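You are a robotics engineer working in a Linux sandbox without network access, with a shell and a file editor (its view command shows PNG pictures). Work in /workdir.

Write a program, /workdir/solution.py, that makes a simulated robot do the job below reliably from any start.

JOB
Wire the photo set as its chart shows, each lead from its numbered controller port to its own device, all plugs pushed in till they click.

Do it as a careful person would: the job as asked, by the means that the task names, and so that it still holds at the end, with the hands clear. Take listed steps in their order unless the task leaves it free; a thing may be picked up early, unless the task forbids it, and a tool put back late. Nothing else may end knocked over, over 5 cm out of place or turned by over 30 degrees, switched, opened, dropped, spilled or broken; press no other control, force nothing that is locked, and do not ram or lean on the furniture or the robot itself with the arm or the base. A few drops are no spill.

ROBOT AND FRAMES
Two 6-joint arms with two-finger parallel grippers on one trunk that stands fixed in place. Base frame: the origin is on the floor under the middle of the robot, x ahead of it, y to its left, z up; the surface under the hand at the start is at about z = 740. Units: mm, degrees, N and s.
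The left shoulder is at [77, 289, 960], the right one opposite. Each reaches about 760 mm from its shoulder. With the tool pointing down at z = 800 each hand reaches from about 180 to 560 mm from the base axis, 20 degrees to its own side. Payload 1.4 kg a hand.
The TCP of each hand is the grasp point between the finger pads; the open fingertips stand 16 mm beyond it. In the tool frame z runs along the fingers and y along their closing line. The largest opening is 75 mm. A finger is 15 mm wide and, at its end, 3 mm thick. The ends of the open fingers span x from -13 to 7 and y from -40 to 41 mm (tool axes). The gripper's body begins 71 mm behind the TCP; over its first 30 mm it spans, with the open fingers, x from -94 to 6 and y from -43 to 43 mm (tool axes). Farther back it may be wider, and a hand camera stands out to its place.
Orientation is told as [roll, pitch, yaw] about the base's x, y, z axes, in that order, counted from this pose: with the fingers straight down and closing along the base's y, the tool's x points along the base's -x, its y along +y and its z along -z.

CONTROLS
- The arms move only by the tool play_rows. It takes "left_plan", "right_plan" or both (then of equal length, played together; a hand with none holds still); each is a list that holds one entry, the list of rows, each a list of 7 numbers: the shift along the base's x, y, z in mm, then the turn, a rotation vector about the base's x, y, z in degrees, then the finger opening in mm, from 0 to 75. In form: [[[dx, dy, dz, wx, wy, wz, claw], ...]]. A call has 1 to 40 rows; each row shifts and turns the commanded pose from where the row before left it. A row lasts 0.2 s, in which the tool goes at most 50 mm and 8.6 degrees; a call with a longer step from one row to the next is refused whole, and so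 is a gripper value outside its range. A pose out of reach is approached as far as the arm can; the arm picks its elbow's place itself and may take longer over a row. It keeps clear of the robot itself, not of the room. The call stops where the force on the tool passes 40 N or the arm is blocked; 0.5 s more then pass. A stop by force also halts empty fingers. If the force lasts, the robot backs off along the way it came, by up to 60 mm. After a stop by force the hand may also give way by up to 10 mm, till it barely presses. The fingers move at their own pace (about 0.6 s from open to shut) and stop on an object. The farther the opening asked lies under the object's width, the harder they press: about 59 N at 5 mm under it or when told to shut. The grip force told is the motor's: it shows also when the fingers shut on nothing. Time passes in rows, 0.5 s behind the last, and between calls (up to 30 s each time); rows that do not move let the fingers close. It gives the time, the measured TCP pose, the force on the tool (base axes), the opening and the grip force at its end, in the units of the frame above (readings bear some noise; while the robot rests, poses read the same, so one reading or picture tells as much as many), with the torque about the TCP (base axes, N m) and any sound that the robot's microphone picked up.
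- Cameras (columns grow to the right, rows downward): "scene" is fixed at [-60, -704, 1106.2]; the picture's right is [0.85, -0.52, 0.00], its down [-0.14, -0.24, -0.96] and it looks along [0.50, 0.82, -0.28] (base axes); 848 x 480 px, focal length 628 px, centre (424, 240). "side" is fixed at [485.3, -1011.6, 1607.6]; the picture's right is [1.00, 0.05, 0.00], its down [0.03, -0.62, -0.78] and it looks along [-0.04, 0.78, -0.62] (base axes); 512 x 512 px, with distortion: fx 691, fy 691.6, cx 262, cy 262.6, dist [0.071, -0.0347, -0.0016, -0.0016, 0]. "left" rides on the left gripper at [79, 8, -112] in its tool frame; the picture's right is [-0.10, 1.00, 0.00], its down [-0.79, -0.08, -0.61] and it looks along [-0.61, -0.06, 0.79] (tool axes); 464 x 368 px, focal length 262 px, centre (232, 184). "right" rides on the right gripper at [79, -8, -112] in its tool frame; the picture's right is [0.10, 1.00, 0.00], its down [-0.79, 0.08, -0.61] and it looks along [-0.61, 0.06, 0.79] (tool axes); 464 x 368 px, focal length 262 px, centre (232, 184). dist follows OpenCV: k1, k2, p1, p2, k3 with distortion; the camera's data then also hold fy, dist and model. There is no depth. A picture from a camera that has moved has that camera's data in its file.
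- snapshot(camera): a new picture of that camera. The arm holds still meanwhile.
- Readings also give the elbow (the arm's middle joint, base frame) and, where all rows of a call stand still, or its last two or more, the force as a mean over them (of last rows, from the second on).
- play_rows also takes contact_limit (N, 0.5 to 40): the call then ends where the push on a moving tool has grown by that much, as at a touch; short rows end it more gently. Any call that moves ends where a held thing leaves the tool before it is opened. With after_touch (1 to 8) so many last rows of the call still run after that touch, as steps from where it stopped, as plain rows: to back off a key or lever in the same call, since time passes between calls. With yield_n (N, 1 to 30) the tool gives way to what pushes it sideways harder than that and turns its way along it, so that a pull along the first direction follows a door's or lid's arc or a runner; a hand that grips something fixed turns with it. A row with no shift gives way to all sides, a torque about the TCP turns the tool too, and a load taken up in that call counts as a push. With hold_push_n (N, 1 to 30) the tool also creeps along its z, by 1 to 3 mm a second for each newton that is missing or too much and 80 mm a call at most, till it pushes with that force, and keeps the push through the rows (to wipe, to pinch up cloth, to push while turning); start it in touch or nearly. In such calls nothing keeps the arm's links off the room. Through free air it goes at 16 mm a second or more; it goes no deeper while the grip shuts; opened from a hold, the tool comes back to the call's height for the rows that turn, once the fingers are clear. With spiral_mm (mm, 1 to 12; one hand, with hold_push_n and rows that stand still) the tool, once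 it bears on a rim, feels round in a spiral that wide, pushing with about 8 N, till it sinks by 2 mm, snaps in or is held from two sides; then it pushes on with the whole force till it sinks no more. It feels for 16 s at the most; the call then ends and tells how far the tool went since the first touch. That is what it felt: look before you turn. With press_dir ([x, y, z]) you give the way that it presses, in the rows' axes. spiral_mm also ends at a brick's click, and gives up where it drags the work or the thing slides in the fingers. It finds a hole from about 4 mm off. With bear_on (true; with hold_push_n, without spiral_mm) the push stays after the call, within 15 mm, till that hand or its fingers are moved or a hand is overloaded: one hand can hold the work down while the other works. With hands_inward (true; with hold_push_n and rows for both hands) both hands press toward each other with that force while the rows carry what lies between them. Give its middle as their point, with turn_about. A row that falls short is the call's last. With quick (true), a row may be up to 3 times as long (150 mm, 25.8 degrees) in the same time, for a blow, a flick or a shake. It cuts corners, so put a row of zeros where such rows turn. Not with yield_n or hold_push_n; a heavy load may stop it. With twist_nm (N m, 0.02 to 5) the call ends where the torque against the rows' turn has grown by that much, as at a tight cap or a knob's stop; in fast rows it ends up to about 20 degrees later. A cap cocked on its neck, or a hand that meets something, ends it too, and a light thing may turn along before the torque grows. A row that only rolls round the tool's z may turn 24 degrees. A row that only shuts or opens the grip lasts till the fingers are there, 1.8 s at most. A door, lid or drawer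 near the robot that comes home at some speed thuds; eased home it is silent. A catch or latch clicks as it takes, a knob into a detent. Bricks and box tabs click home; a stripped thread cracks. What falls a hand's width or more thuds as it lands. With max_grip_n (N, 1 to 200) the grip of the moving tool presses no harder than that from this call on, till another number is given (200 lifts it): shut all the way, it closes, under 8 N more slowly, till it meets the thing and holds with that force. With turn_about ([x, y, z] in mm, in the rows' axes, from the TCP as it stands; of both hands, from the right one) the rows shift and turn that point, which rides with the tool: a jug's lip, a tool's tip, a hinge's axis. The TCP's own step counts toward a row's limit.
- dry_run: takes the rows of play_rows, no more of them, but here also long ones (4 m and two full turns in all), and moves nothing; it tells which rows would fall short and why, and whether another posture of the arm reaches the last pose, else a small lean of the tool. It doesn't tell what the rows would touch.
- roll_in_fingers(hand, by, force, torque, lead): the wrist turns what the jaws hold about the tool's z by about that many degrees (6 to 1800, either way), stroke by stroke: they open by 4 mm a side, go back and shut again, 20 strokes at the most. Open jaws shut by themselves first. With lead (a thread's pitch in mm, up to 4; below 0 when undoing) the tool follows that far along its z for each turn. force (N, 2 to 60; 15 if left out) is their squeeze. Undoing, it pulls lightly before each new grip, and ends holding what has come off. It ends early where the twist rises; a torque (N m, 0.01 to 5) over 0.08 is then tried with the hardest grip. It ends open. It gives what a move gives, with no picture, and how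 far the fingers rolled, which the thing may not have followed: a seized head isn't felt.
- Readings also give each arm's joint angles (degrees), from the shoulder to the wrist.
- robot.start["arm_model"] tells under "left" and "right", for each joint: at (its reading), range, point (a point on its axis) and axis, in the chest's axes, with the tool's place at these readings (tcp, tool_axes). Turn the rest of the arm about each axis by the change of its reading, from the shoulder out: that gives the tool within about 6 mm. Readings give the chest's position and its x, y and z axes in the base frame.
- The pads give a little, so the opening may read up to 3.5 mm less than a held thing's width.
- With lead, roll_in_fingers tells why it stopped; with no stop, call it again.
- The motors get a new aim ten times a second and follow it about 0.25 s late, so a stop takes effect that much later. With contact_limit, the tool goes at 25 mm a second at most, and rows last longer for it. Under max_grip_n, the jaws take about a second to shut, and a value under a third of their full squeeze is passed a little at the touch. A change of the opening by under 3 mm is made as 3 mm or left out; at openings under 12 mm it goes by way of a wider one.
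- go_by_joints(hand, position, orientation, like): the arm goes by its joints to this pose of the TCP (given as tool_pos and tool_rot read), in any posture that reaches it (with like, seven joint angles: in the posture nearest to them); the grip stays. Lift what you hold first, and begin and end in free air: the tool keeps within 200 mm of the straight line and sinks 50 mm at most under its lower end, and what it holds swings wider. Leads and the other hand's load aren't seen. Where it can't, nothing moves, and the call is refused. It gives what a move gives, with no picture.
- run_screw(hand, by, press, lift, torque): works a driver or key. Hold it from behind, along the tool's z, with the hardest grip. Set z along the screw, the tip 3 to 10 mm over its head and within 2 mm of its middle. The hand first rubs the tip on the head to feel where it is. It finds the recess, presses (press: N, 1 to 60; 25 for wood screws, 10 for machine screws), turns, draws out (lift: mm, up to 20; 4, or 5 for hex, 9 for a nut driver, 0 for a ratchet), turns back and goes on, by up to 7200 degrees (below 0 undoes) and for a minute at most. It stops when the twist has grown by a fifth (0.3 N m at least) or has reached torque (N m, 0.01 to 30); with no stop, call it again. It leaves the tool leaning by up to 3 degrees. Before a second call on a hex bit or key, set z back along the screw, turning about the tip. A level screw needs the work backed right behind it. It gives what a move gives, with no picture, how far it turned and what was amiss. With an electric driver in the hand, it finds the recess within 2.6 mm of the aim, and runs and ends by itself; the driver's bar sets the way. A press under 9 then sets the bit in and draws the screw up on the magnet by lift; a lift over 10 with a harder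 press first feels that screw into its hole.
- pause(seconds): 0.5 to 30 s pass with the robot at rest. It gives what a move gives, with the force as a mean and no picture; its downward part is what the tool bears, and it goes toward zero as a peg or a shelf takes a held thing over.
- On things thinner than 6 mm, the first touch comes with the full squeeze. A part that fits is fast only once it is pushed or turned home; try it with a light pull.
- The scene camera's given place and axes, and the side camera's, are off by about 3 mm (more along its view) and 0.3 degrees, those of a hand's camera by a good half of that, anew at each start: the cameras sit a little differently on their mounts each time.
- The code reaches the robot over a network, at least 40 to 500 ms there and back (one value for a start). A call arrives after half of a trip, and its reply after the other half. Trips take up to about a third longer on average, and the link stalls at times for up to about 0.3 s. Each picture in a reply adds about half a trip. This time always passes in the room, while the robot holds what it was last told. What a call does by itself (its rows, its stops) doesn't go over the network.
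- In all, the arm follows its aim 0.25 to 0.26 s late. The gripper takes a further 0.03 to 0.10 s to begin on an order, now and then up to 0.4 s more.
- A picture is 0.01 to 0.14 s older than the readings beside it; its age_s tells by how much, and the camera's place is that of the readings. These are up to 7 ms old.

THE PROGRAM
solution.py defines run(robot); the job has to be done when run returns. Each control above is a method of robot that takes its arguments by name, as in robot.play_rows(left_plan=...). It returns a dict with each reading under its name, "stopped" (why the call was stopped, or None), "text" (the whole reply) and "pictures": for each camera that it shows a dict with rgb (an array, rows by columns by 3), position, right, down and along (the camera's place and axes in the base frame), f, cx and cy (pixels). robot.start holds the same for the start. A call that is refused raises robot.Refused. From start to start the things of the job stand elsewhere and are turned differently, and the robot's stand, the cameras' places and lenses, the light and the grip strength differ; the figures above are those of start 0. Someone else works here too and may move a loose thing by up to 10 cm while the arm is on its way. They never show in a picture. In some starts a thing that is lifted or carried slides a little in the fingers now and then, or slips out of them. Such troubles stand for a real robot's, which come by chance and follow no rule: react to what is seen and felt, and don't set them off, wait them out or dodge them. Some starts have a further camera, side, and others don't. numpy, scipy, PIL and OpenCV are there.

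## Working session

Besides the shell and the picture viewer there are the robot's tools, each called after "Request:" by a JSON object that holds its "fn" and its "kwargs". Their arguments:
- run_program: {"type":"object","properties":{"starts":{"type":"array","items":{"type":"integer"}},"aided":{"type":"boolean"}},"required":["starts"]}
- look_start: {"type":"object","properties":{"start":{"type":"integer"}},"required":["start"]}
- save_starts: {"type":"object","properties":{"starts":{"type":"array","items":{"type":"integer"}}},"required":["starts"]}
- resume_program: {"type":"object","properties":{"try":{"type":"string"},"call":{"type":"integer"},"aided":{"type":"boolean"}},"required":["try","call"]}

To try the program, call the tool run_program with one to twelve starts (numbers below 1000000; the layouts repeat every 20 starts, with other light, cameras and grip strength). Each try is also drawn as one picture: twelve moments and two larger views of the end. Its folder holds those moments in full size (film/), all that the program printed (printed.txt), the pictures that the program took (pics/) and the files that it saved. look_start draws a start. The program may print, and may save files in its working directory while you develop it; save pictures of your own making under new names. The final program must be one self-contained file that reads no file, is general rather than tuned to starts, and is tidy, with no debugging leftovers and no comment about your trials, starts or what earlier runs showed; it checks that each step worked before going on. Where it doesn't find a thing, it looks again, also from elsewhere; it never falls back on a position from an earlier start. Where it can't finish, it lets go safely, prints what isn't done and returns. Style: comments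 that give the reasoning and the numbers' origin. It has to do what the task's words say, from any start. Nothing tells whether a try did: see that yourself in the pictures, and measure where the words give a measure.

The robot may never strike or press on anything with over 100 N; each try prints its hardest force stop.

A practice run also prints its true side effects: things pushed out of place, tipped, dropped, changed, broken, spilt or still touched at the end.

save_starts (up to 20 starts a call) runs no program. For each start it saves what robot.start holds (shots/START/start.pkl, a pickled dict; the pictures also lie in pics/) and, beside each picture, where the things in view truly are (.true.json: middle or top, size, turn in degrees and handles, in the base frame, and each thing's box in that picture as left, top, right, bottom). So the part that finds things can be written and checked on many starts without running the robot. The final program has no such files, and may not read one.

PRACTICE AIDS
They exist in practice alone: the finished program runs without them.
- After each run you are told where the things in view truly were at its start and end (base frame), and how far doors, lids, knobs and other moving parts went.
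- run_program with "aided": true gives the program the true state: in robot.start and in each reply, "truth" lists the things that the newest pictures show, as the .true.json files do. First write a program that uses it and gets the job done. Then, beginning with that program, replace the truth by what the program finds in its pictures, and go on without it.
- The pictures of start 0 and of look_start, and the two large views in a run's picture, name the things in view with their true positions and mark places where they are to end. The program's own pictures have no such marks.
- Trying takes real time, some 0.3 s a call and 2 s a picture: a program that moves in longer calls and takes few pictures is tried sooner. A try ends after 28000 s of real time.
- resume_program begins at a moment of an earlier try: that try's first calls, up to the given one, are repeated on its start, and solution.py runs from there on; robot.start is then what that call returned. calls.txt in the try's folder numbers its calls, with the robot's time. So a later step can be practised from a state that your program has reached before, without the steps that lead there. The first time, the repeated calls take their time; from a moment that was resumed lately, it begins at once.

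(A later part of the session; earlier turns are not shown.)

Request:
{"fn": "run_program", "kwargs": {"starts": [218,118,223,117,209,217,124,204,132,238]}}

```text
start 218: the program ran to its end; ended at 677 s after 386 calls; force stops 0; side effects: none; picture: runs/024_start218/film.png
truly, at the start (base frame, mm): yellow lead middle [500.0, 117.0, 743.0]; yellow plug middle [431.0, 52.0, 746.0], turned 143.0 degrees; yellow plug middle [465.0, 27.0, 746.0], turned 143.0 degrees; red lead middle [387.0, 166.0, 742.0]; red plug middle [345.0, 27.0, 746.0], turned 171.0 degrees; red plug middle [387.0, 20.0, 746.0], turned 171.0 degrees; blue lead middle [341.0, -341.0, 742.0]; blue plug middle [315.0, -198.0, 746.0], turned 2.0 degrees; blue plug middle [357.0, -197.0, 746.0], turned 2.0 degrees; green lead middle [432.0, -202.0, 742.0]; green plug middle [424.0, -74.0, 746.0], turned -6.0 degrees; green plug middle [466.0, -78.0, 746.0], turned -6.0 degrees; white lead middle [494.0, -399.0, 743.0]; white plug middle [429.0, -326.0, 746.0], turned 29.0 degrees; white plug middle [466.0, -305.0, 746.0], turned 29.0 degrees
truly, at the end (base frame, mm): yellow lead middle [438.0, 8.0, 756.0]; yellow plug middle [526.0, -50.0, 770.0], turned -91.0 degrees; yellow plug middle [526.0, 70.0, 771.0], turned -90.0 degrees; red lead middle [407.0, 63.0, 752.0]; red plug middle [527.0, -90.0, 771.0], turned -90.0 degrees; red plug middle [527.0, 215.0, 770.0], turned -89.0 degrees; blue lead middle [418.0, -307.0, 755.0]; blue plug middle [525.0, -130.0, 771.0], turned -90.0 degrees; blue plug middle [526.0, -485.0, 770.0], turned -90.0 degrees; green lead middle [414.0, -284.0, 752.0]; green plug middle [527.0, -170.0, 770.0], turned -90.0 degrees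; green plug middle [527.0, -385.0, 770.0], turned -91.0 degrees; white lead middle [503.0, -292.0, 760.0]; white plug middle [529.0, -290.0, 770.0], turned -90.0 degrees; white plug middle [529.0, -210.0, 770.0], turned -89.0 degrees; chalk pack middle [435.0, -705.0, 749.0], turned 7.0 degrees
truly, parts that move: teal club box lid turns from 90 (shut) to 0 (open) degrees: 0 at the start, 0 to 0 on the way, 0 at the end
port 5 to timer, white: done
port 4 to camera, green: done
port 1 to turntable, yellow: done
port 2 to back light, red: done
port 3 to main light, blue: done

start 118: the program ran to its end; ended at 782 s after 411 calls; force stops 1, the hardest at 45 N; side effects: none; picture: runs/024_start118/film.png
truly, at the start (base frame, mm): yellow lead middle [500.0, 117.0, 743.0]; yellow plug middle [431.0, 52.0, 746.0], turned 143.0 degrees; yellow plug middle [465.0, 27.0, 746.0], turned 143.0 degrees; red lead middle [387.0, 166.0, 742.0]; red plug middle [345.0, 27.0, 746.0], turned 171.0 degrees; red plug middle [387.0, 20.0, 746.0], turned 171.0 degrees; blue lead middle [341.0, -341.0, 742.0]; blue plug middle [315.0, -198.0, 746.0], turned 2.0 degrees; blue plug middle [357.0, -197.0, 746.0], turned 2.0 degrees; green lead middle [432.0, -202.0, 742.0]; green plug middle [424.0, -74.0, 746.0], turned -6.0 degrees; green plug middle [466.0, -78.0, 746.0], turned -6.0 degrees; white lead middle [494.0, -399.0, 743.0]; white plug middle [429.0, -326.0, 746.0], turned 29.0 degrees; white plug middle [466.0, -305.0, 746.0], turned 29.0 degrees
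truly, at the end (base frame, mm): yellow lead middle [437.0, 8.0, 756.0]; yellow plug middle [526.0, -50.0, 770.0], turned -91.0 degrees; yellow plug middle [526.0, 70.0, 771.0], turned -89.0 degrees; red lead middle [429.0, 63.0, 754.0]; red plug middle [526.0, 215.0, 770.0], turned -89.0 degrees; red plug middle [526.0, -89.0, 770.0], turned -92.0 degrees; blue lead middle [419.0, -307.0, 755.0]; blue plug middle [526.0, -130.0, 771.0], turned -90.0 degrees; blue plug middle [527.0, -485.0, 770.0], turned -90.0 degrees; green lead middle [421.0, -279.0, 752.0]; green plug middle [528.0, -170.0, 770.0], turned -90.0 degrees; green plug middle [528.0, -385.0, 770.0], turned -89.0 degrees; white lead middle [445.0, -267.0, 763.0]; white plug middle [528.0, -290.0, 770.0], turned -89.0 degrees; white plug middle [529.0, -210.0, 770.0], turned -90.0 degrees; chalk pack middle [435.0, -705.0, 749.0], turned 7.0 degrees
port 5 to timer, white: done
port 4 to camera, green: done
port 1 to turntable, yellow: done
port 2 to back light, red: done
port 3 to main light, blue: done

start 223: the program ran to its end; ended at 702 s after 388 calls; force stops 0; side effects: none; picture: runs/024_start223/film.png
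truly, at the start (base frame, mm): yellow lead middle [408.0, 350.0, 743.0]; yellow plug middle [387.0, 256.0, 746.0], turned -180.0 degrees; yellow plug middle [429.0, 256.0, 746.0], turned -180.0 degrees; red lead middle [339.0, 310.0, 742.0]; red plug middle [311.0, 168.0, 746.0], turned 177.0 degrees; red plug middle [353.0, 165.0, 746.0], turned 177.0 degrees; blue lead middle [442.0, -164.0, 743.0]; blue plug middle [383.0, -31.0, 746.0], turned 12.0 degrees; blue plug middle [427.0, -19.0, 746.0], turned 15.0 degrees; green lead middle [443.0, 1.0, 742.0]; green plug middle [466.0, 127.0, 746.0], turned -19.0 degrees; green plug middle [506.0, 113.0, 746.0], turned -19.0 degrees; white lead middle [511.0, -294.0, 743.0]; white plug middle [462.0, -222.0, 746.0], turned 39.0 degrees; white plug middle [495.0, -196.0, 746.0], turned 39.0 degrees; chalk pack middle [435.0, -505.0, 749.0], turned 7.0 degrees
truly, at the end (base frame, mm): yellow lead middle [437.0, 210.0, 756.0]; yellow plug middle [526.0, 150.0, 770.0], turned -90.0 degrees; yellow plug middle [526.0, 270.0, 771.0], turned -89.0 degrees; red lead middle [407.0, 263.0, 752.0]; red plug middle [527.0, 110.0, 770.0], turned -90.0 degrees; red plug middle [527.0, 415.0, 770.0], turned -89.0 degrees; blue lead middle [438.0, -111.0, 758.0]; blue plug middle [526.0, 69.0, 770.0], turned -87.0 degrees; blue plug middle [526.0, -285.0, 770.0], turned -91.0 degrees; green lead middle [434.0, -78.0, 761.0]; green plug middle [529.0, 30.0, 770.0], turned -89.0 degrees; green plug middle [529.0, -185.0, 770.0], turned -90.0 degrees; white lead middle [440.0, -68.0, 756.0]; white plug middle [529.0, -10.0, 770.0], turned -89.0 degrees; white plug middle [529.0, -90.0, 770.0], turned -90.0 degrees; chalk pack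 middle [435.0, -505.0, 749.0], turned 7.0 degrees
port 5 to timer, white: done
port 4 to camera, green: done
port 1 to turntable, yellow: done
port 2 to back light, red: done
port 3 to main light, blue: done

start 117: the program ran to its end; ended at 670 s after 371 calls; force stops 0; side effects: none; picture: runs/024_start117/film.png
truly, at the start (base frame, mm): yellow lead middle [510.0, 227.0, 742.0]; yellow plug middle [454.0, 155.0, 746.0], turned 146.0 degrees; yellow plug middle [489.0, 132.0, 746.0], turned 146.0 degrees; red lead middle [436.0, 73.0, 742.0]; red plug middle [435.0, -60.0, 746.0], turned 166.0 degrees; red plug middle [476.0, -71.0, 746.0], turned 166.0 degrees; blue lead middle [307.0, -353.0, 742.0]; blue plug middle [313.0, -208.0, 746.0], turned -10.0 degrees; blue plug middle [354.0, -215.0, 746.0], turned -10.0 degrees; green lead middle [393.0, -110.0, 742.0]; green plug middle [369.0, 18.0, 746.0], turned -10.0 degrees; green plug middle [410.0, 11.0, 746.0], turned -10.0 degrees; white lead middle [499.0, -277.0, 743.0]; white plug middle [468.0, -184.0, 746.0], turned 6.0 degrees; white plug middle [510.0, -180.0, 746.0], turned 6.0 degrees
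truly, at the end (base frame, mm): yellow lead middle [437.0, 106.0, 757.0]; yellow plug middle [527.0, 50.0, 770.0], turned -90.0 degrees; yellow plug middle [525.0, 170.0, 771.0], turned -90.0 degrees; red lead middle [409.0, 155.0, 749.0]; red plug middle [527.0, 10.0, 770.0], turned -91.0 degrees; red plug middle [526.0, 315.0, 770.0], turned -90.0 degrees; blue lead middle [419.0, -208.0, 755.0]; blue plug middle [527.0, -30.0, 770.0], turned -90.0 degrees; blue plug middle [526.0, -386.0, 770.0], turned -89.0 degrees; green lead middle [450.0, -193.0, 757.0]; green plug middle [529.0, -70.0, 770.0], turned -90.0 degrees; green plug middle [529.0, -285.0, 770.0], turned -90.0 degrees; white lead middle [436.0, -160.0, 756.0]; white plug middle [529.0, -110.0, 770.0], turned -90.0 degrees; white plug middle [529.0, -190.0, 770.0], turned -90.0 degrees; chalk pack middle [435.0, -605.0, 749.0], turned 7.0 degrees
port 5 to timer, white: done
port 4 to camera, green: done
port 1 to turntable, yellow: done
port 2 to back light, red: done
port 3 to main light, blue: done

start 209: the program ran to its end; ended at 670 s after 381 calls; force stops 0; side effects: none; picture: runs/024_start209/film.png
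truly, at the start (base frame, mm): yellow lead middle [422.0, 314.0, 743.0]; yellow plug middle [378.0, 229.0, 746.0], turned 165.0 degrees; yellow plug middle [419.0, 218.0, 746.0], turned 165.0 degrees; red lead middle [354.0, 243.0, 742.0]; red plug middle [308.0, 119.0, 746.0], turned 144.0 degrees; red plug middle [342.0, 95.0, 746.0], turned 144.0 degrees; blue lead middle [353.0, -213.0, 742.0]; blue plug middle [336.0, -69.0, 746.0], turned -1.0 degrees; blue plug middle [378.0, -70.0, 746.0], turned -1.0 degrees; green lead middle [461.0, 104.0, 742.0]; green plug middle [456.0, 232.0, 746.0], turned -7.0 degrees; green plug middle [497.0, 227.0, 746.0], turned -7.0 degrees; white lead middle [431.0, -285.0, 743.0]; white plug middle [413.0, -188.0, 746.0], turned -2.0 degrees; white plug middle [455.0, -190.0, 746.0], turned -2.0 degrees
truly, at the end (base frame, mm): yellow lead middle [438.0, 210.0, 756.0]; yellow plug middle [526.0, 150.0, 770.0], turned -90.0 degrees; yellow plug middle [527.0, 270.0, 770.0], turned -90.0 degrees; red lead middle [409.0, 256.0, 750.0]; red plug middle [526.0, 110.0, 770.0], turned -90.0 degrees; red plug middle [527.0, 415.0, 770.0], turned -89.0 degrees; blue lead middle [417.0, -106.0, 759.0]; blue plug middle [526.0, 69.0, 771.0], turned -88.0 degrees; blue plug middle [525.0, -285.0, 770.0], turned -91.0 degrees; green lead middle [420.0, -67.0, 754.0]; green plug middle [528.0, -185.0, 770.0], turned -90.0 degrees; green plug middle [528.0, 30.0, 770.0], turned 90.0 degrees; white lead middle [435.0, -51.0, 756.0]; white plug middle [529.0, -10.0, 770.0], turned -90.0 degrees; white plug middle [528.0, -90.0, 770.0], turned -90.0 degrees; chalk pack middle [435.0, -505.0, 749.0], turned 7.0 degrees
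port 5 to timer, white: done
port 4 to camera, green: done
port 1 to turntable, yellow: done
port 2 to back light, red: done
port 3 to main light, blue: done

start 217: the program ran to its end; ended at 1024 s after 471 calls; force stops 0; side effects: none; picture: runs/024_start217/film.png
truly, at the start (base frame, mm): yellow lead middle [510.0, 227.0, 742.0]; yellow plug middle [454.0, 155.0, 746.0], turned 146.0 degrees; yellow plug middle [489.0, 132.0, 746.0], turned 146.0 degrees; red lead middle [436.0, 73.0, 742.0]; red plug middle [435.0, -60.0, 746.0], turned 166.0 degrees; red plug middle [476.0, -71.0, 746.0], turned 166.0 degrees; blue lead middle [307.0, -353.0, 742.0]; blue plug middle [313.0, -208.0, 746.0], turned -10.0 degrees; blue plug middle [354.0, -215.0, 746.0], turned -10.0 degrees; green lead middle [393.0, -110.0, 742.0]; green plug middle [369.0, 18.0, 746.0], turned -10.0 degrees; green plug middle [410.0, 11.0, 746.0], turned -10.0 degrees; white lead middle [499.0, -277.0, 743.0]; white plug middle [468.0, -184.0, 746.0], turned 6.0 degrees; white plug middle [510.0, -180.0, 746.0], turned 6.0 degrees
truly, at the end (base frame, mm): yellow lead middle [437.0, 107.0, 756.0]; yellow plug middle [526.0, 50.0, 770.0], turned -91.0 degrees; yellow plug middle [527.0, 170.0, 770.0], turned -90.0 degrees; red lead middle [410.0, 155.0, 748.0]; red plug middle [527.0, 10.0, 770.0], turned -90.0 degrees; red plug middle [527.0, 315.0, 770.0], turned -90.0 degrees; blue lead middle [428.0, -214.0, 751.0]; blue plug middle [527.0, -30.0, 770.0], turned -89.0 degrees; blue plug middle [526.0, -386.0, 771.0], turned -88.0 degrees; green lead middle [435.0, -195.0, 757.0]; green plug middle [528.0, -70.0, 770.0], turned -90.0 degrees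; green plug middle [529.0, -285.0, 770.0], turned -90.0 degrees; white lead middle [435.0, -159.0, 756.0]; white plug middle [529.0, -110.0, 770.0], turned -90.0 degrees; white plug middle [528.0, -190.0, 770.0], turned -90.0 degrees; chalk pack middle [435.0, -605.0, 749.0], turned 7.0 degrees
port 5 to timer, white: done
port 4 to camera, green: done
port 1 to turntable, yellow: done
port 2 to back light, red: done
port 3 to main light, blue: done

start 124: the program ran to its end; ended at 652 s after 374 calls; force stops 1, the hardest at 40 N; side effects: none; picture: runs/024_start124/film.png
truly, at the start (base frame, mm): yellow lead middle [448.0, 385.0, 743.0]; yellow plug middle [415.0, 295.0, 746.0], turned 172.0 degrees; yellow plug middle [456.0, 290.0, 746.0], turned 172.0 degrees; red lead middle [310.0, 300.0, 742.0]; red plug middle [283.0, 157.0, 746.0], turned 178.0 degrees; red plug middle [325.0, 156.0, 746.0], turned 178.0 degrees; blue lead middle [234.0, -224.0, 741.0]; blue plug middle [286.0, -88.0, 746.0], turned -29.0 degrees; blue plug middle [322.0, -109.0, 746.0], turned -29.0 degrees; green lead middle [393.0, -106.0, 742.0]; green plug middle [363.0, -39.0, 746.0], turned 25.0 degrees; green plug middle [401.0, -21.0, 746.0], turned 25.0 degrees; white lead middle [386.0, -273.0, 743.0]; white plug middle [384.0, -175.0, 746.0], turned -11.0 degrees; white plug middle [425.0, -183.0, 746.0], turned -11.0 degrees
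truly, at the end (base frame, mm): yellow lead middle [387.0, 159.0, 758.0]; yellow plug middle [477.0, 100.0, 770.0], turned -91.0 degrees; yellow plug middle [476.0, 220.0, 770.0], turned -89.0 degrees; red lead middle [358.0, 213.0, 751.0]; red plug middle [477.0, 60.0, 770.0], turned -90.0 degrees; red plug middle [477.0, 365.0, 770.0], turned -89.0 degrees; blue lead middle [369.0, -156.0, 751.0]; blue plug middle [477.0, 20.0, 770.0], turned -90.0 degrees; blue plug middle [476.0, -335.0, 770.0], turned -91.0 degrees; green lead middle [424.0, -133.0, 752.0]; green plug middle [479.0, -20.0, 770.0], turned -90.0 degrees; green plug middle [478.0, -235.0, 770.0], turned -90.0 degrees; white lead middle [391.0, -124.0, 761.0]; white plug middle [479.0, -60.0, 770.0], turned -90.0 degrees; white plug middle [478.0, -140.0, 770.0], turned -90.0 degrees; chalk pack middle [385.0, -555.0, 749.0], turned 7.0 degrees
port 5 to timer, white: done
port 4 to camera, green: done
port 1 to turntable, yellow: done
port 2 to back light, red: done
port 3 to main light, blue: done

start 204: the program ran to its end; ended at 726 s after 371 calls; force stops 0; side effects: none; picture: runs/024_start204/film.png
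truly, at the start (base frame, mm): yellow lead middle [448.0, 386.0, 743.0]; yellow plug middle [415.0, 296.0, 746.0], turned 172.0 degrees; yellow plug middle [456.0, 290.0, 746.0], turned 172.0 degrees; red lead middle [310.0, 301.0, 742.0]; red plug middle [283.0, 157.0, 746.0], turned 178.0 degrees; red plug middle [325.0, 156.0, 746.0], turned 178.0 degrees; blue lead middle [234.0, -224.0, 741.0]; blue plug middle [286.0, -88.0, 746.0], turned -29.0 degrees; blue plug middle [322.0, -108.0, 746.0], turned -29.0 degrees; green lead middle [393.0, -105.0, 742.0]; green plug middle [363.0, -39.0, 746.0], turned 25.0 degrees; green plug middle [401.0, -21.0, 746.0], turned 25.0 degrees; white lead middle [386.0, -273.0, 743.0]; white plug middle [384.0, -175.0, 746.0], turned -11.0 degrees; white plug middle [425.0, -183.0, 746.0], turned -11.0 degrees
truly, at the end (base frame, mm): yellow lead middle [387.0, 159.0, 758.0]; yellow plug middle [477.0, 100.0, 770.0], turned -90.0 degrees; red lead middle [357.0, 214.0, 751.0]; red plug middle [477.0, 60.0, 770.0], turned -89.0 degrees; red plug middle [476.0, 365.0, 769.0], turned -90.0 degrees; blue lead middle [369.0, -156.0, 752.0]; blue plug middle [477.0, 20.0, 770.0], turned -89.0 degrees; blue plug middle [477.0, -335.0, 770.0], turned -90.0 degrees; green lead middle [426.0, -137.0, 750.0]; green plug middle [478.0, -20.0, 770.0], turned -90.0 degrees; green plug middle [478.0, -235.0, 770.0], turned -90.0 degrees; white lead middle [392.0, -124.0, 761.0]; white plug middle [478.0, -60.0, 770.0], turned -90.0 degrees; white plug middle [479.0, -140.0, 770.0], turned -90.0 degrees; chalk pack middle [385.0, -555.0, 749.0], turned 7.0 degrees; teal club box lid flap middle [420.0, -654.0, 741.0], turned to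 0.0 degrees (shut 90.0, open 0.0)
truly, parts that move: teal club box lid flap turns from 90 (shut) to 0 (open) degrees: 0 at the start, 0 to 0 on the way, 0 at the end
port 5 to timer, white: done
port 4 to camera, green: done
port 1 to turntable, yellow: done
port 2 to back light, red: done
port 3 to main light, blue: done

start 132: the program ran to its end; ended at 739 s after 394 calls; force stops 0; side effects: none; picture: runs/024_start132/film.png
truly, at the start (base frame, mm): yellow lead middle [442.0, 329.0, 743.0]; yellow plug middle [451.0, 233.0, 746.0], turned -162.0 degrees; yellow plug middle [490.0, 246.0, 746.0], turned -162.0 degrees; red lead middle [265.0, 301.0, 733.0]; red plug middle [297.0, 159.0, 746.0], turned -157.0 degrees; red plug middle [335.0, 176.0, 746.0], turned -157.0 degrees; blue lead middle [295.0, -76.0, 742.0]; blue plug middle [311.0, 69.0, 746.0], turned -14.0 degrees; blue plug middle [352.0, 58.0, 746.0], turned -14.0 degrees; green lead middle [459.0, -56.0, 742.0]; green plug middle [445.0, 29.0, 746.0], turned 27.0 degrees; green plug middle [483.0, 49.0, 746.0], turned 27.0 degrees; white lead middle [358.0, -204.0, 743.0]; white plug middle [396.0, -114.0, 746.0], turned -35.0 degrees; white plug middle [431.0, -138.0, 746.0], turned -35.0 degrees
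truly, at the end (base frame, mm): yellow lead middle [438.0, 208.0, 754.0]; yellow plug middle [527.0, 149.0, 769.0], turned -89.0 degrees; yellow plug middle [527.0, 270.0, 769.0], turned -90.0 degrees; red lead middle [408.0, 264.0, 752.0]; red plug middle [527.0, 110.0, 771.0], turned -90.0 degrees; red plug middle [527.0, 415.0, 770.0], turned -87.0 degrees; blue lead middle [418.0, -106.0, 756.0]; blue plug middle [527.0, 69.0, 770.0], turned -89.0 degrees; blue plug middle [527.0, -285.0, 770.0], turned -91.0 degrees; green lead middle [465.0, -91.0, 751.0]; green plug middle [527.0, -185.0, 770.0], turned -90.0 degrees; green plug middle [529.0, 30.0, 770.0], turned -90.0 degrees; white lead middle [438.0, -50.0, 756.0]; white plug middle [529.0, -10.0, 770.0], turned -90.0 degrees; white plug middle [529.0, -90.0, 770.0], turned -90.0 degrees; chalk pack middle [435.0, -505.0, 749.0], turned 7.0 degrees
port 5 to timer, white: done
port 4 to camera, green: done
port 1 to turntable, yellow: done
port 2 to back light, red: done
port 3 to main light, blue: done

start 238: the program ran to its end; ended at 609 s after 367 calls; force stops 0; side effects: none; picture: runs/024_start238/film.png
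truly, at the start (base frame, mm): yellow lead middle [500.0, 117.0, 743.0]; yellow plug middle [431.0, 52.0, 746.0], turned 143.0 degrees; yellow plug middle [465.0, 27.0, 746.0], turned 143.0 degrees; red lead middle [387.0, 166.0, 742.0]; red plug middle [345.0, 27.0, 746.0], turned 171.0 degrees; red plug middle [387.0, 20.0, 746.0], turned 171.0 degrees; blue lead middle [341.0, -341.0, 742.0]; blue plug middle [315.0, -198.0, 746.0], turned 2.0 degrees; blue plug middle [357.0, -197.0, 746.0], turned 2.0 degrees; green lead middle [432.0, -202.0, 742.0]; green plug middle [424.0, -74.0, 746.0], turned -6.0 degrees; green plug middle [466.0, -78.0, 746.0], turned -6.0 degrees; white lead middle [494.0, -399.0, 743.0]; white plug middle [429.0, -326.0, 746.0], turned 29.0 degrees; white plug middle [466.0, -305.0, 746.0], turned 29.0 degrees
truly, at the end (base frame, mm): yellow lead middle [438.0, 8.0, 756.0]; yellow plug middle [527.0, -50.0, 770.0], turned -90.0 degrees; yellow plug middle [526.0, 70.0, 771.0], turned -90.0 degrees; red lead middle [407.0, 62.0, 751.0]; red plug middle [527.0, -90.0, 770.0], turned -91.0 degrees; red plug middle [527.0, 215.0, 770.0], turned -89.0 degrees; blue lead middle [418.0, -307.0, 754.0]; blue plug middle [525.0, -130.0, 770.0], turned -90.0 degrees; blue plug middle [526.0, -485.0, 770.0], turned -90.0 degrees; green lead middle [415.0, -283.0, 752.0]; green plug middle [528.0, -170.0, 770.0], turned -90.0 degrees; green plug middle [529.0, -385.0, 770.0], turned -90.0 degrees; white lead middle [503.0, -292.0, 757.0]; white plug middle [529.0, -290.0, 770.0], turned -90.0 degrees; white plug middle [529.0, -210.0, 770.0], turned -90.0 degrees; chalk pack middle [435.0, -705.0, 749.0], turned 7.0 degrees
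port 5 to timer, white: done
port 4 to camera, green: done
port 1 to turntable, yellow: done
port 2 to back light, red: done
port 3 to main light, blue: done
```

```bash
cd /workdir; python summ.py runs/024*/out.txt | sed 's/| (.*//' | cut -c1-420; grep "SLIDE\|STOPPED\|SNAG\|HUNG" runs/024*/out.txt | tr -s ' ' | cut -c10-130
```

```text
runs/024_start117/out.txt 
R: f2 c G10.6T~7p12 =w-p5:T@51 | f1 c^5 G10.6T~7p20 =w-tr:T@81 | f2 c G10.9T~7p16 =g-ca:T@115 | f1 c G10.6T~1p20 =g-p4:T@144 |
L: f2 c G10.6T~2p16 =y-p1:T@189 | f1 c G10.6T~4p12 =y-te:T@214 | f2 c G10.6T~1p16 =r-bt:T@245 | f1 c G10.9T~2p20 =r-p2:T@274 | f2 c G10.6T~1p16 =b-p3:T@302 | f2 c^-10 c c^5 G5.6 f2 c G10.9SLT~1p16 =b-mt:T@345 
runs/024_start118/out.txt 
R: f2 c c RL@32 G11.0 f2 c G11.0T~2p~5p12 =w-p5:T@78 | f1 c STOP@87 G0.0 f1 c G10.8T~5p23 =w-tr:T@122 | f2 c G11.0T~7p12 =g-ca:T@155 | f1 c G11.0T~7p16 =g-p4:T@188 | Ft
L: f2 LOOSE@207  c G11.0T~1p12 =y-p1:T@230 | f1 c^5 G10.8T~2p16 =y-te:T@255 | f2 c G11.0T~1p12 =r-bt:T@283 | f1 f0 f1 f0 f0 f0 c G11.0SLT~1p12 =r-p2:T@323 | f2 c G11.0T~2p12 =b-mt:T@352 | f1 c G11.0T~7p16 =b-p3:T@385 
runs/024_start124/out.txt 
R: f2 c G10.7T~1p16 =w-p5:T@54 | f1 c G10.9T~1p12 =w-tr:T@78 | f2 c G10.7T~7p20 =g-ca:T@114 | f1 c G10.7T~1p16 =g-p4:T@146 |
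L: f2 c G10.3T~2p16 =y-p1:T@191 | f1 c^5 G10.5T~4p23 =y-te:T@221 | f2 c G10.9SLT~5p23 =r-bt:T@258 | f1 c G10.9T~2p12 =r-p2:T@285 | f2 c G10.5T~1p20 =b-mt:T@314 | f1 c STOP@321 Fm f1 c G10.9T~1p16 =b-p3:T@349 
runs/024_start132/out.txt 
R: f2 c G10.5T~1p16 =w-p5:T@55 | f1 c G11.1T~1p16 =w-tr:T@79 | f2 c G11.1T~7p16 =g-ca:T@114 | f1 LOOSE@121  c G10.7T~4p~1p16 =g-p4:T@149 |
L: f2 c G10.5T~1p20 =y-p1:T@192 | f1 c^5 G10.7T~3p20 =y-te:T@219 | f2 c G11.1T~1p12 =r-bt:T@245 | f1 c G10.5T~2p16 =r-p2:T@273 | f2 c G10.7T~1p12 =b-mt:T@301 | f1 c G10.7T~1p12 =b-p3:T@327 
runs/024_start204/out.txt 
R: f2 c G11.0T~2p~3p20 =w-p5:T@58 | f1 c^5 G10.7T~7p16 =w-tr:T@88 | f2 c G11.0T~7p20 =g-ca:T@124 | f1 c G11.0T~3p12 =g-p4:T@155 |
L: f2 c G10.4T~1p23 =y-p1:T@201 | f1 c^5 G10.7T~2p23 =y-te:T@229 | f2 c G11.0SLT~1p20 =r-bt:T@261 | f1 c G10.9T~1p23 =r-p2:T@291 | f2 c G11.0T~1p16 =b-mt:T@319 | f1 c G11.0T~1p12 =b-p3:T@344 
runs/024_start209/out.txt 
R: f2 c G11.0T~2p~2p~3p16 =w-p5:T@61 | f2 c G11.0T~1p20 =w-tr:T@88 | f2 c G10.8T~9p12 =g-ca:T@123 | f1 c G10.3T~2p~2p~2p20 =g-p4:T@158 |
L: f2 c G11.0T~2p16 =y-p1:T@203 | f1 c G11.0T~3p12 =y-te:T@228 | f2 c G11.0T~1p12 =r-bt:T@257 | f1 c G11.0T~4p20 =r-p2:T@289 | f2 c! f2 c! G11.0SLT~1p16 =b-mt:T@326 | f1 c G11.0SLT~1p16 =b-p3:T@356 
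runs/024_start217/out.txt 
R: f2 c G11.2T~7p16 =w-p5:T@56 | f1 c G11.2T~9p16 =w-tr:T@87 | f2 c G11.2T~7p12 =g-ca:T@120 | f1 c G11.2T~7p12 =g-p4:T@153 |
L: f2 c G10.4T~1p20 =y-p1:T@200 | f1 c G11.2T~3p20 =y-te:T@226 | f2 c G10.4T~1p23 =r-bt:T@259 | f1 c G10.4T~2p16 =r-p2:T@288 | f2 c G11.2T~2p~2p~3p20 =b-p3:T@325 | f1 c! f2 c G10.4SLT~2pT~1p~1ppppT~1p~1ppp =b-mt:F@397 | f3 c^-10 RL@402 G10.4 f2 c^-15 G10.8T~2p20 =b-mt:T@445 
runs/024_start218/out.txt 
R: f2 c G10.1T~1p23 =w-p5:T@55 | f1 c RL@60 G10.4 f1 c G10.9T~5p20 =w-tr:T@106 | f2 c G10.9T~5p16 =g-ca:T@138 | f1 c G10.4T~1p20 =g-p4:T@167 | Ft
L: f2 c^5 G11.2T~2p~2p~2p16 =y-p1:T@217 | f1 c^5 G10.7T~2p20 =y-te:T@243 | f2 c G10.9SLT~1p12 =r-bt:T@274 | f1 c G10.9T~2p12 =r-p2:T@302 | f2 c G10.9T~1p20 =b-mt:T@332 | f1 c G11.2T~1p20 =b-p3:T@360 
runs/024_start223/out.txt 
R: f2 LOOSE@30  c RL@30 G10.4 f2 c G10.9T~2p~4p16 =w-p5:T@77 | f1 c G10.6T~1p20 =w-tr:T@103 | f2 c G11.2T~9p12 =g-ca:T@137 | f1 c G10.9T~1p20 =g-p4:T@165 |
L: f2 c^5 G10.9T~2p12 =y-p1:T@208 | f1 c^5 G10.9T~3p16 =y-te:T@235 | f2 c G10.9T~1p16 =r-bt:T@263 | f1 c G10.9T~2p16 =r-p2:T@291 | f2 c^-10 G10.9T~1p20 =b-mt:T@327 | f1 c G10.9T~2p~2p~2p16 =b-p3:T@363 
runs/024_start238/out.txt 
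R: f3 c G10.1T~1p20 =w-p5:T@54 | f1 c RL@59 G10.4 f1 c G10.4T~1p16 =w-tr:T@99 | f2 c G11.0T~5p20 =g-ca:T@132 | f1 c G11.0T~1p16 =g-p4:T@160 | Ft
L: f2 c^5 G10.4T~2p~2p12 =y-p1:T@206 | f1 c^5 G10.7T~2p12 =y-te:T@230 | f2 c G11.0SLT~1p12 =r-bt:T@261 | f1 c G10.7T~1p12 =r-p2:T@288 | f2 c G11.0T~1p12 =b-mt:T@316 | f1 c G11.0T~1p12 =b-p3:T@342 
start117/out.txt:599/327 SLIDE
start118/out.txt:171/87 STOPPED stopped in row 1 (right hand): the force on the tool passed its limit at 45 N (the readin
start118/out.txt:590/304 SLIDE
start124/out.txt:412/232 SLIDE
start124/out.txt:573/321 STOPPED stopped in row 3 (right hand): the force on the tool passed its limit at 40 N (the readi
start204/out.txt:484/240 SLIDE
start209/out.txt:548/305 SLIDE
start209/out.txt:603/337 SLIDE
start217/out.txt:729/340 SLIDE
start218/out.txt:462/254 SLIDE
start238/out.txt:420/241 SLIDE
```

```bash
cd /workdir && cat build.py && wc -l src/* && diff -rq src old/src_024; ls runs | tail -5
```

```text
"""build.py [final]: joins src/*.py; dev build keeps the trace lines"""
import glob,sys,re
s=''.join(open(f).read() for f in sorted(glob.glob('/workdir/src/*.py')))
open('/workdir/sol.py','w').write(s.replace('\nX, Y, Z = np.eye(3)','import sys; sys.path.insert(0,"/workdir"); from dev import trace, true_plug, true_held, peek\nX, Y, Z = np.eye(3)',1))
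if sys.argv[1:]==['final']:
    open('/workdir/solution.py','w').write(''.join(l for l in s.splitlines(True) if not l.strip().startswith('trace(')))
else:
    open('/workdir/solution.py','w').write(open('/workdir/sol.py').read()+'\n_run=run\ndef run(robot):\n    import dev\n'+''.join('    '+a+'\n' for a in sys.argv[1:])+'    dev.main(_run,robot)\n')
  225 src/1_geometry.py
  281 src/2_vision.py
  420 src/3_arm.py
  600 src/4_hand.py
  116 src/5_chart.py
   59 src/6_run.py
 1701 total
024_start209
024_start217
024_start218
024_start223
024_start238
```

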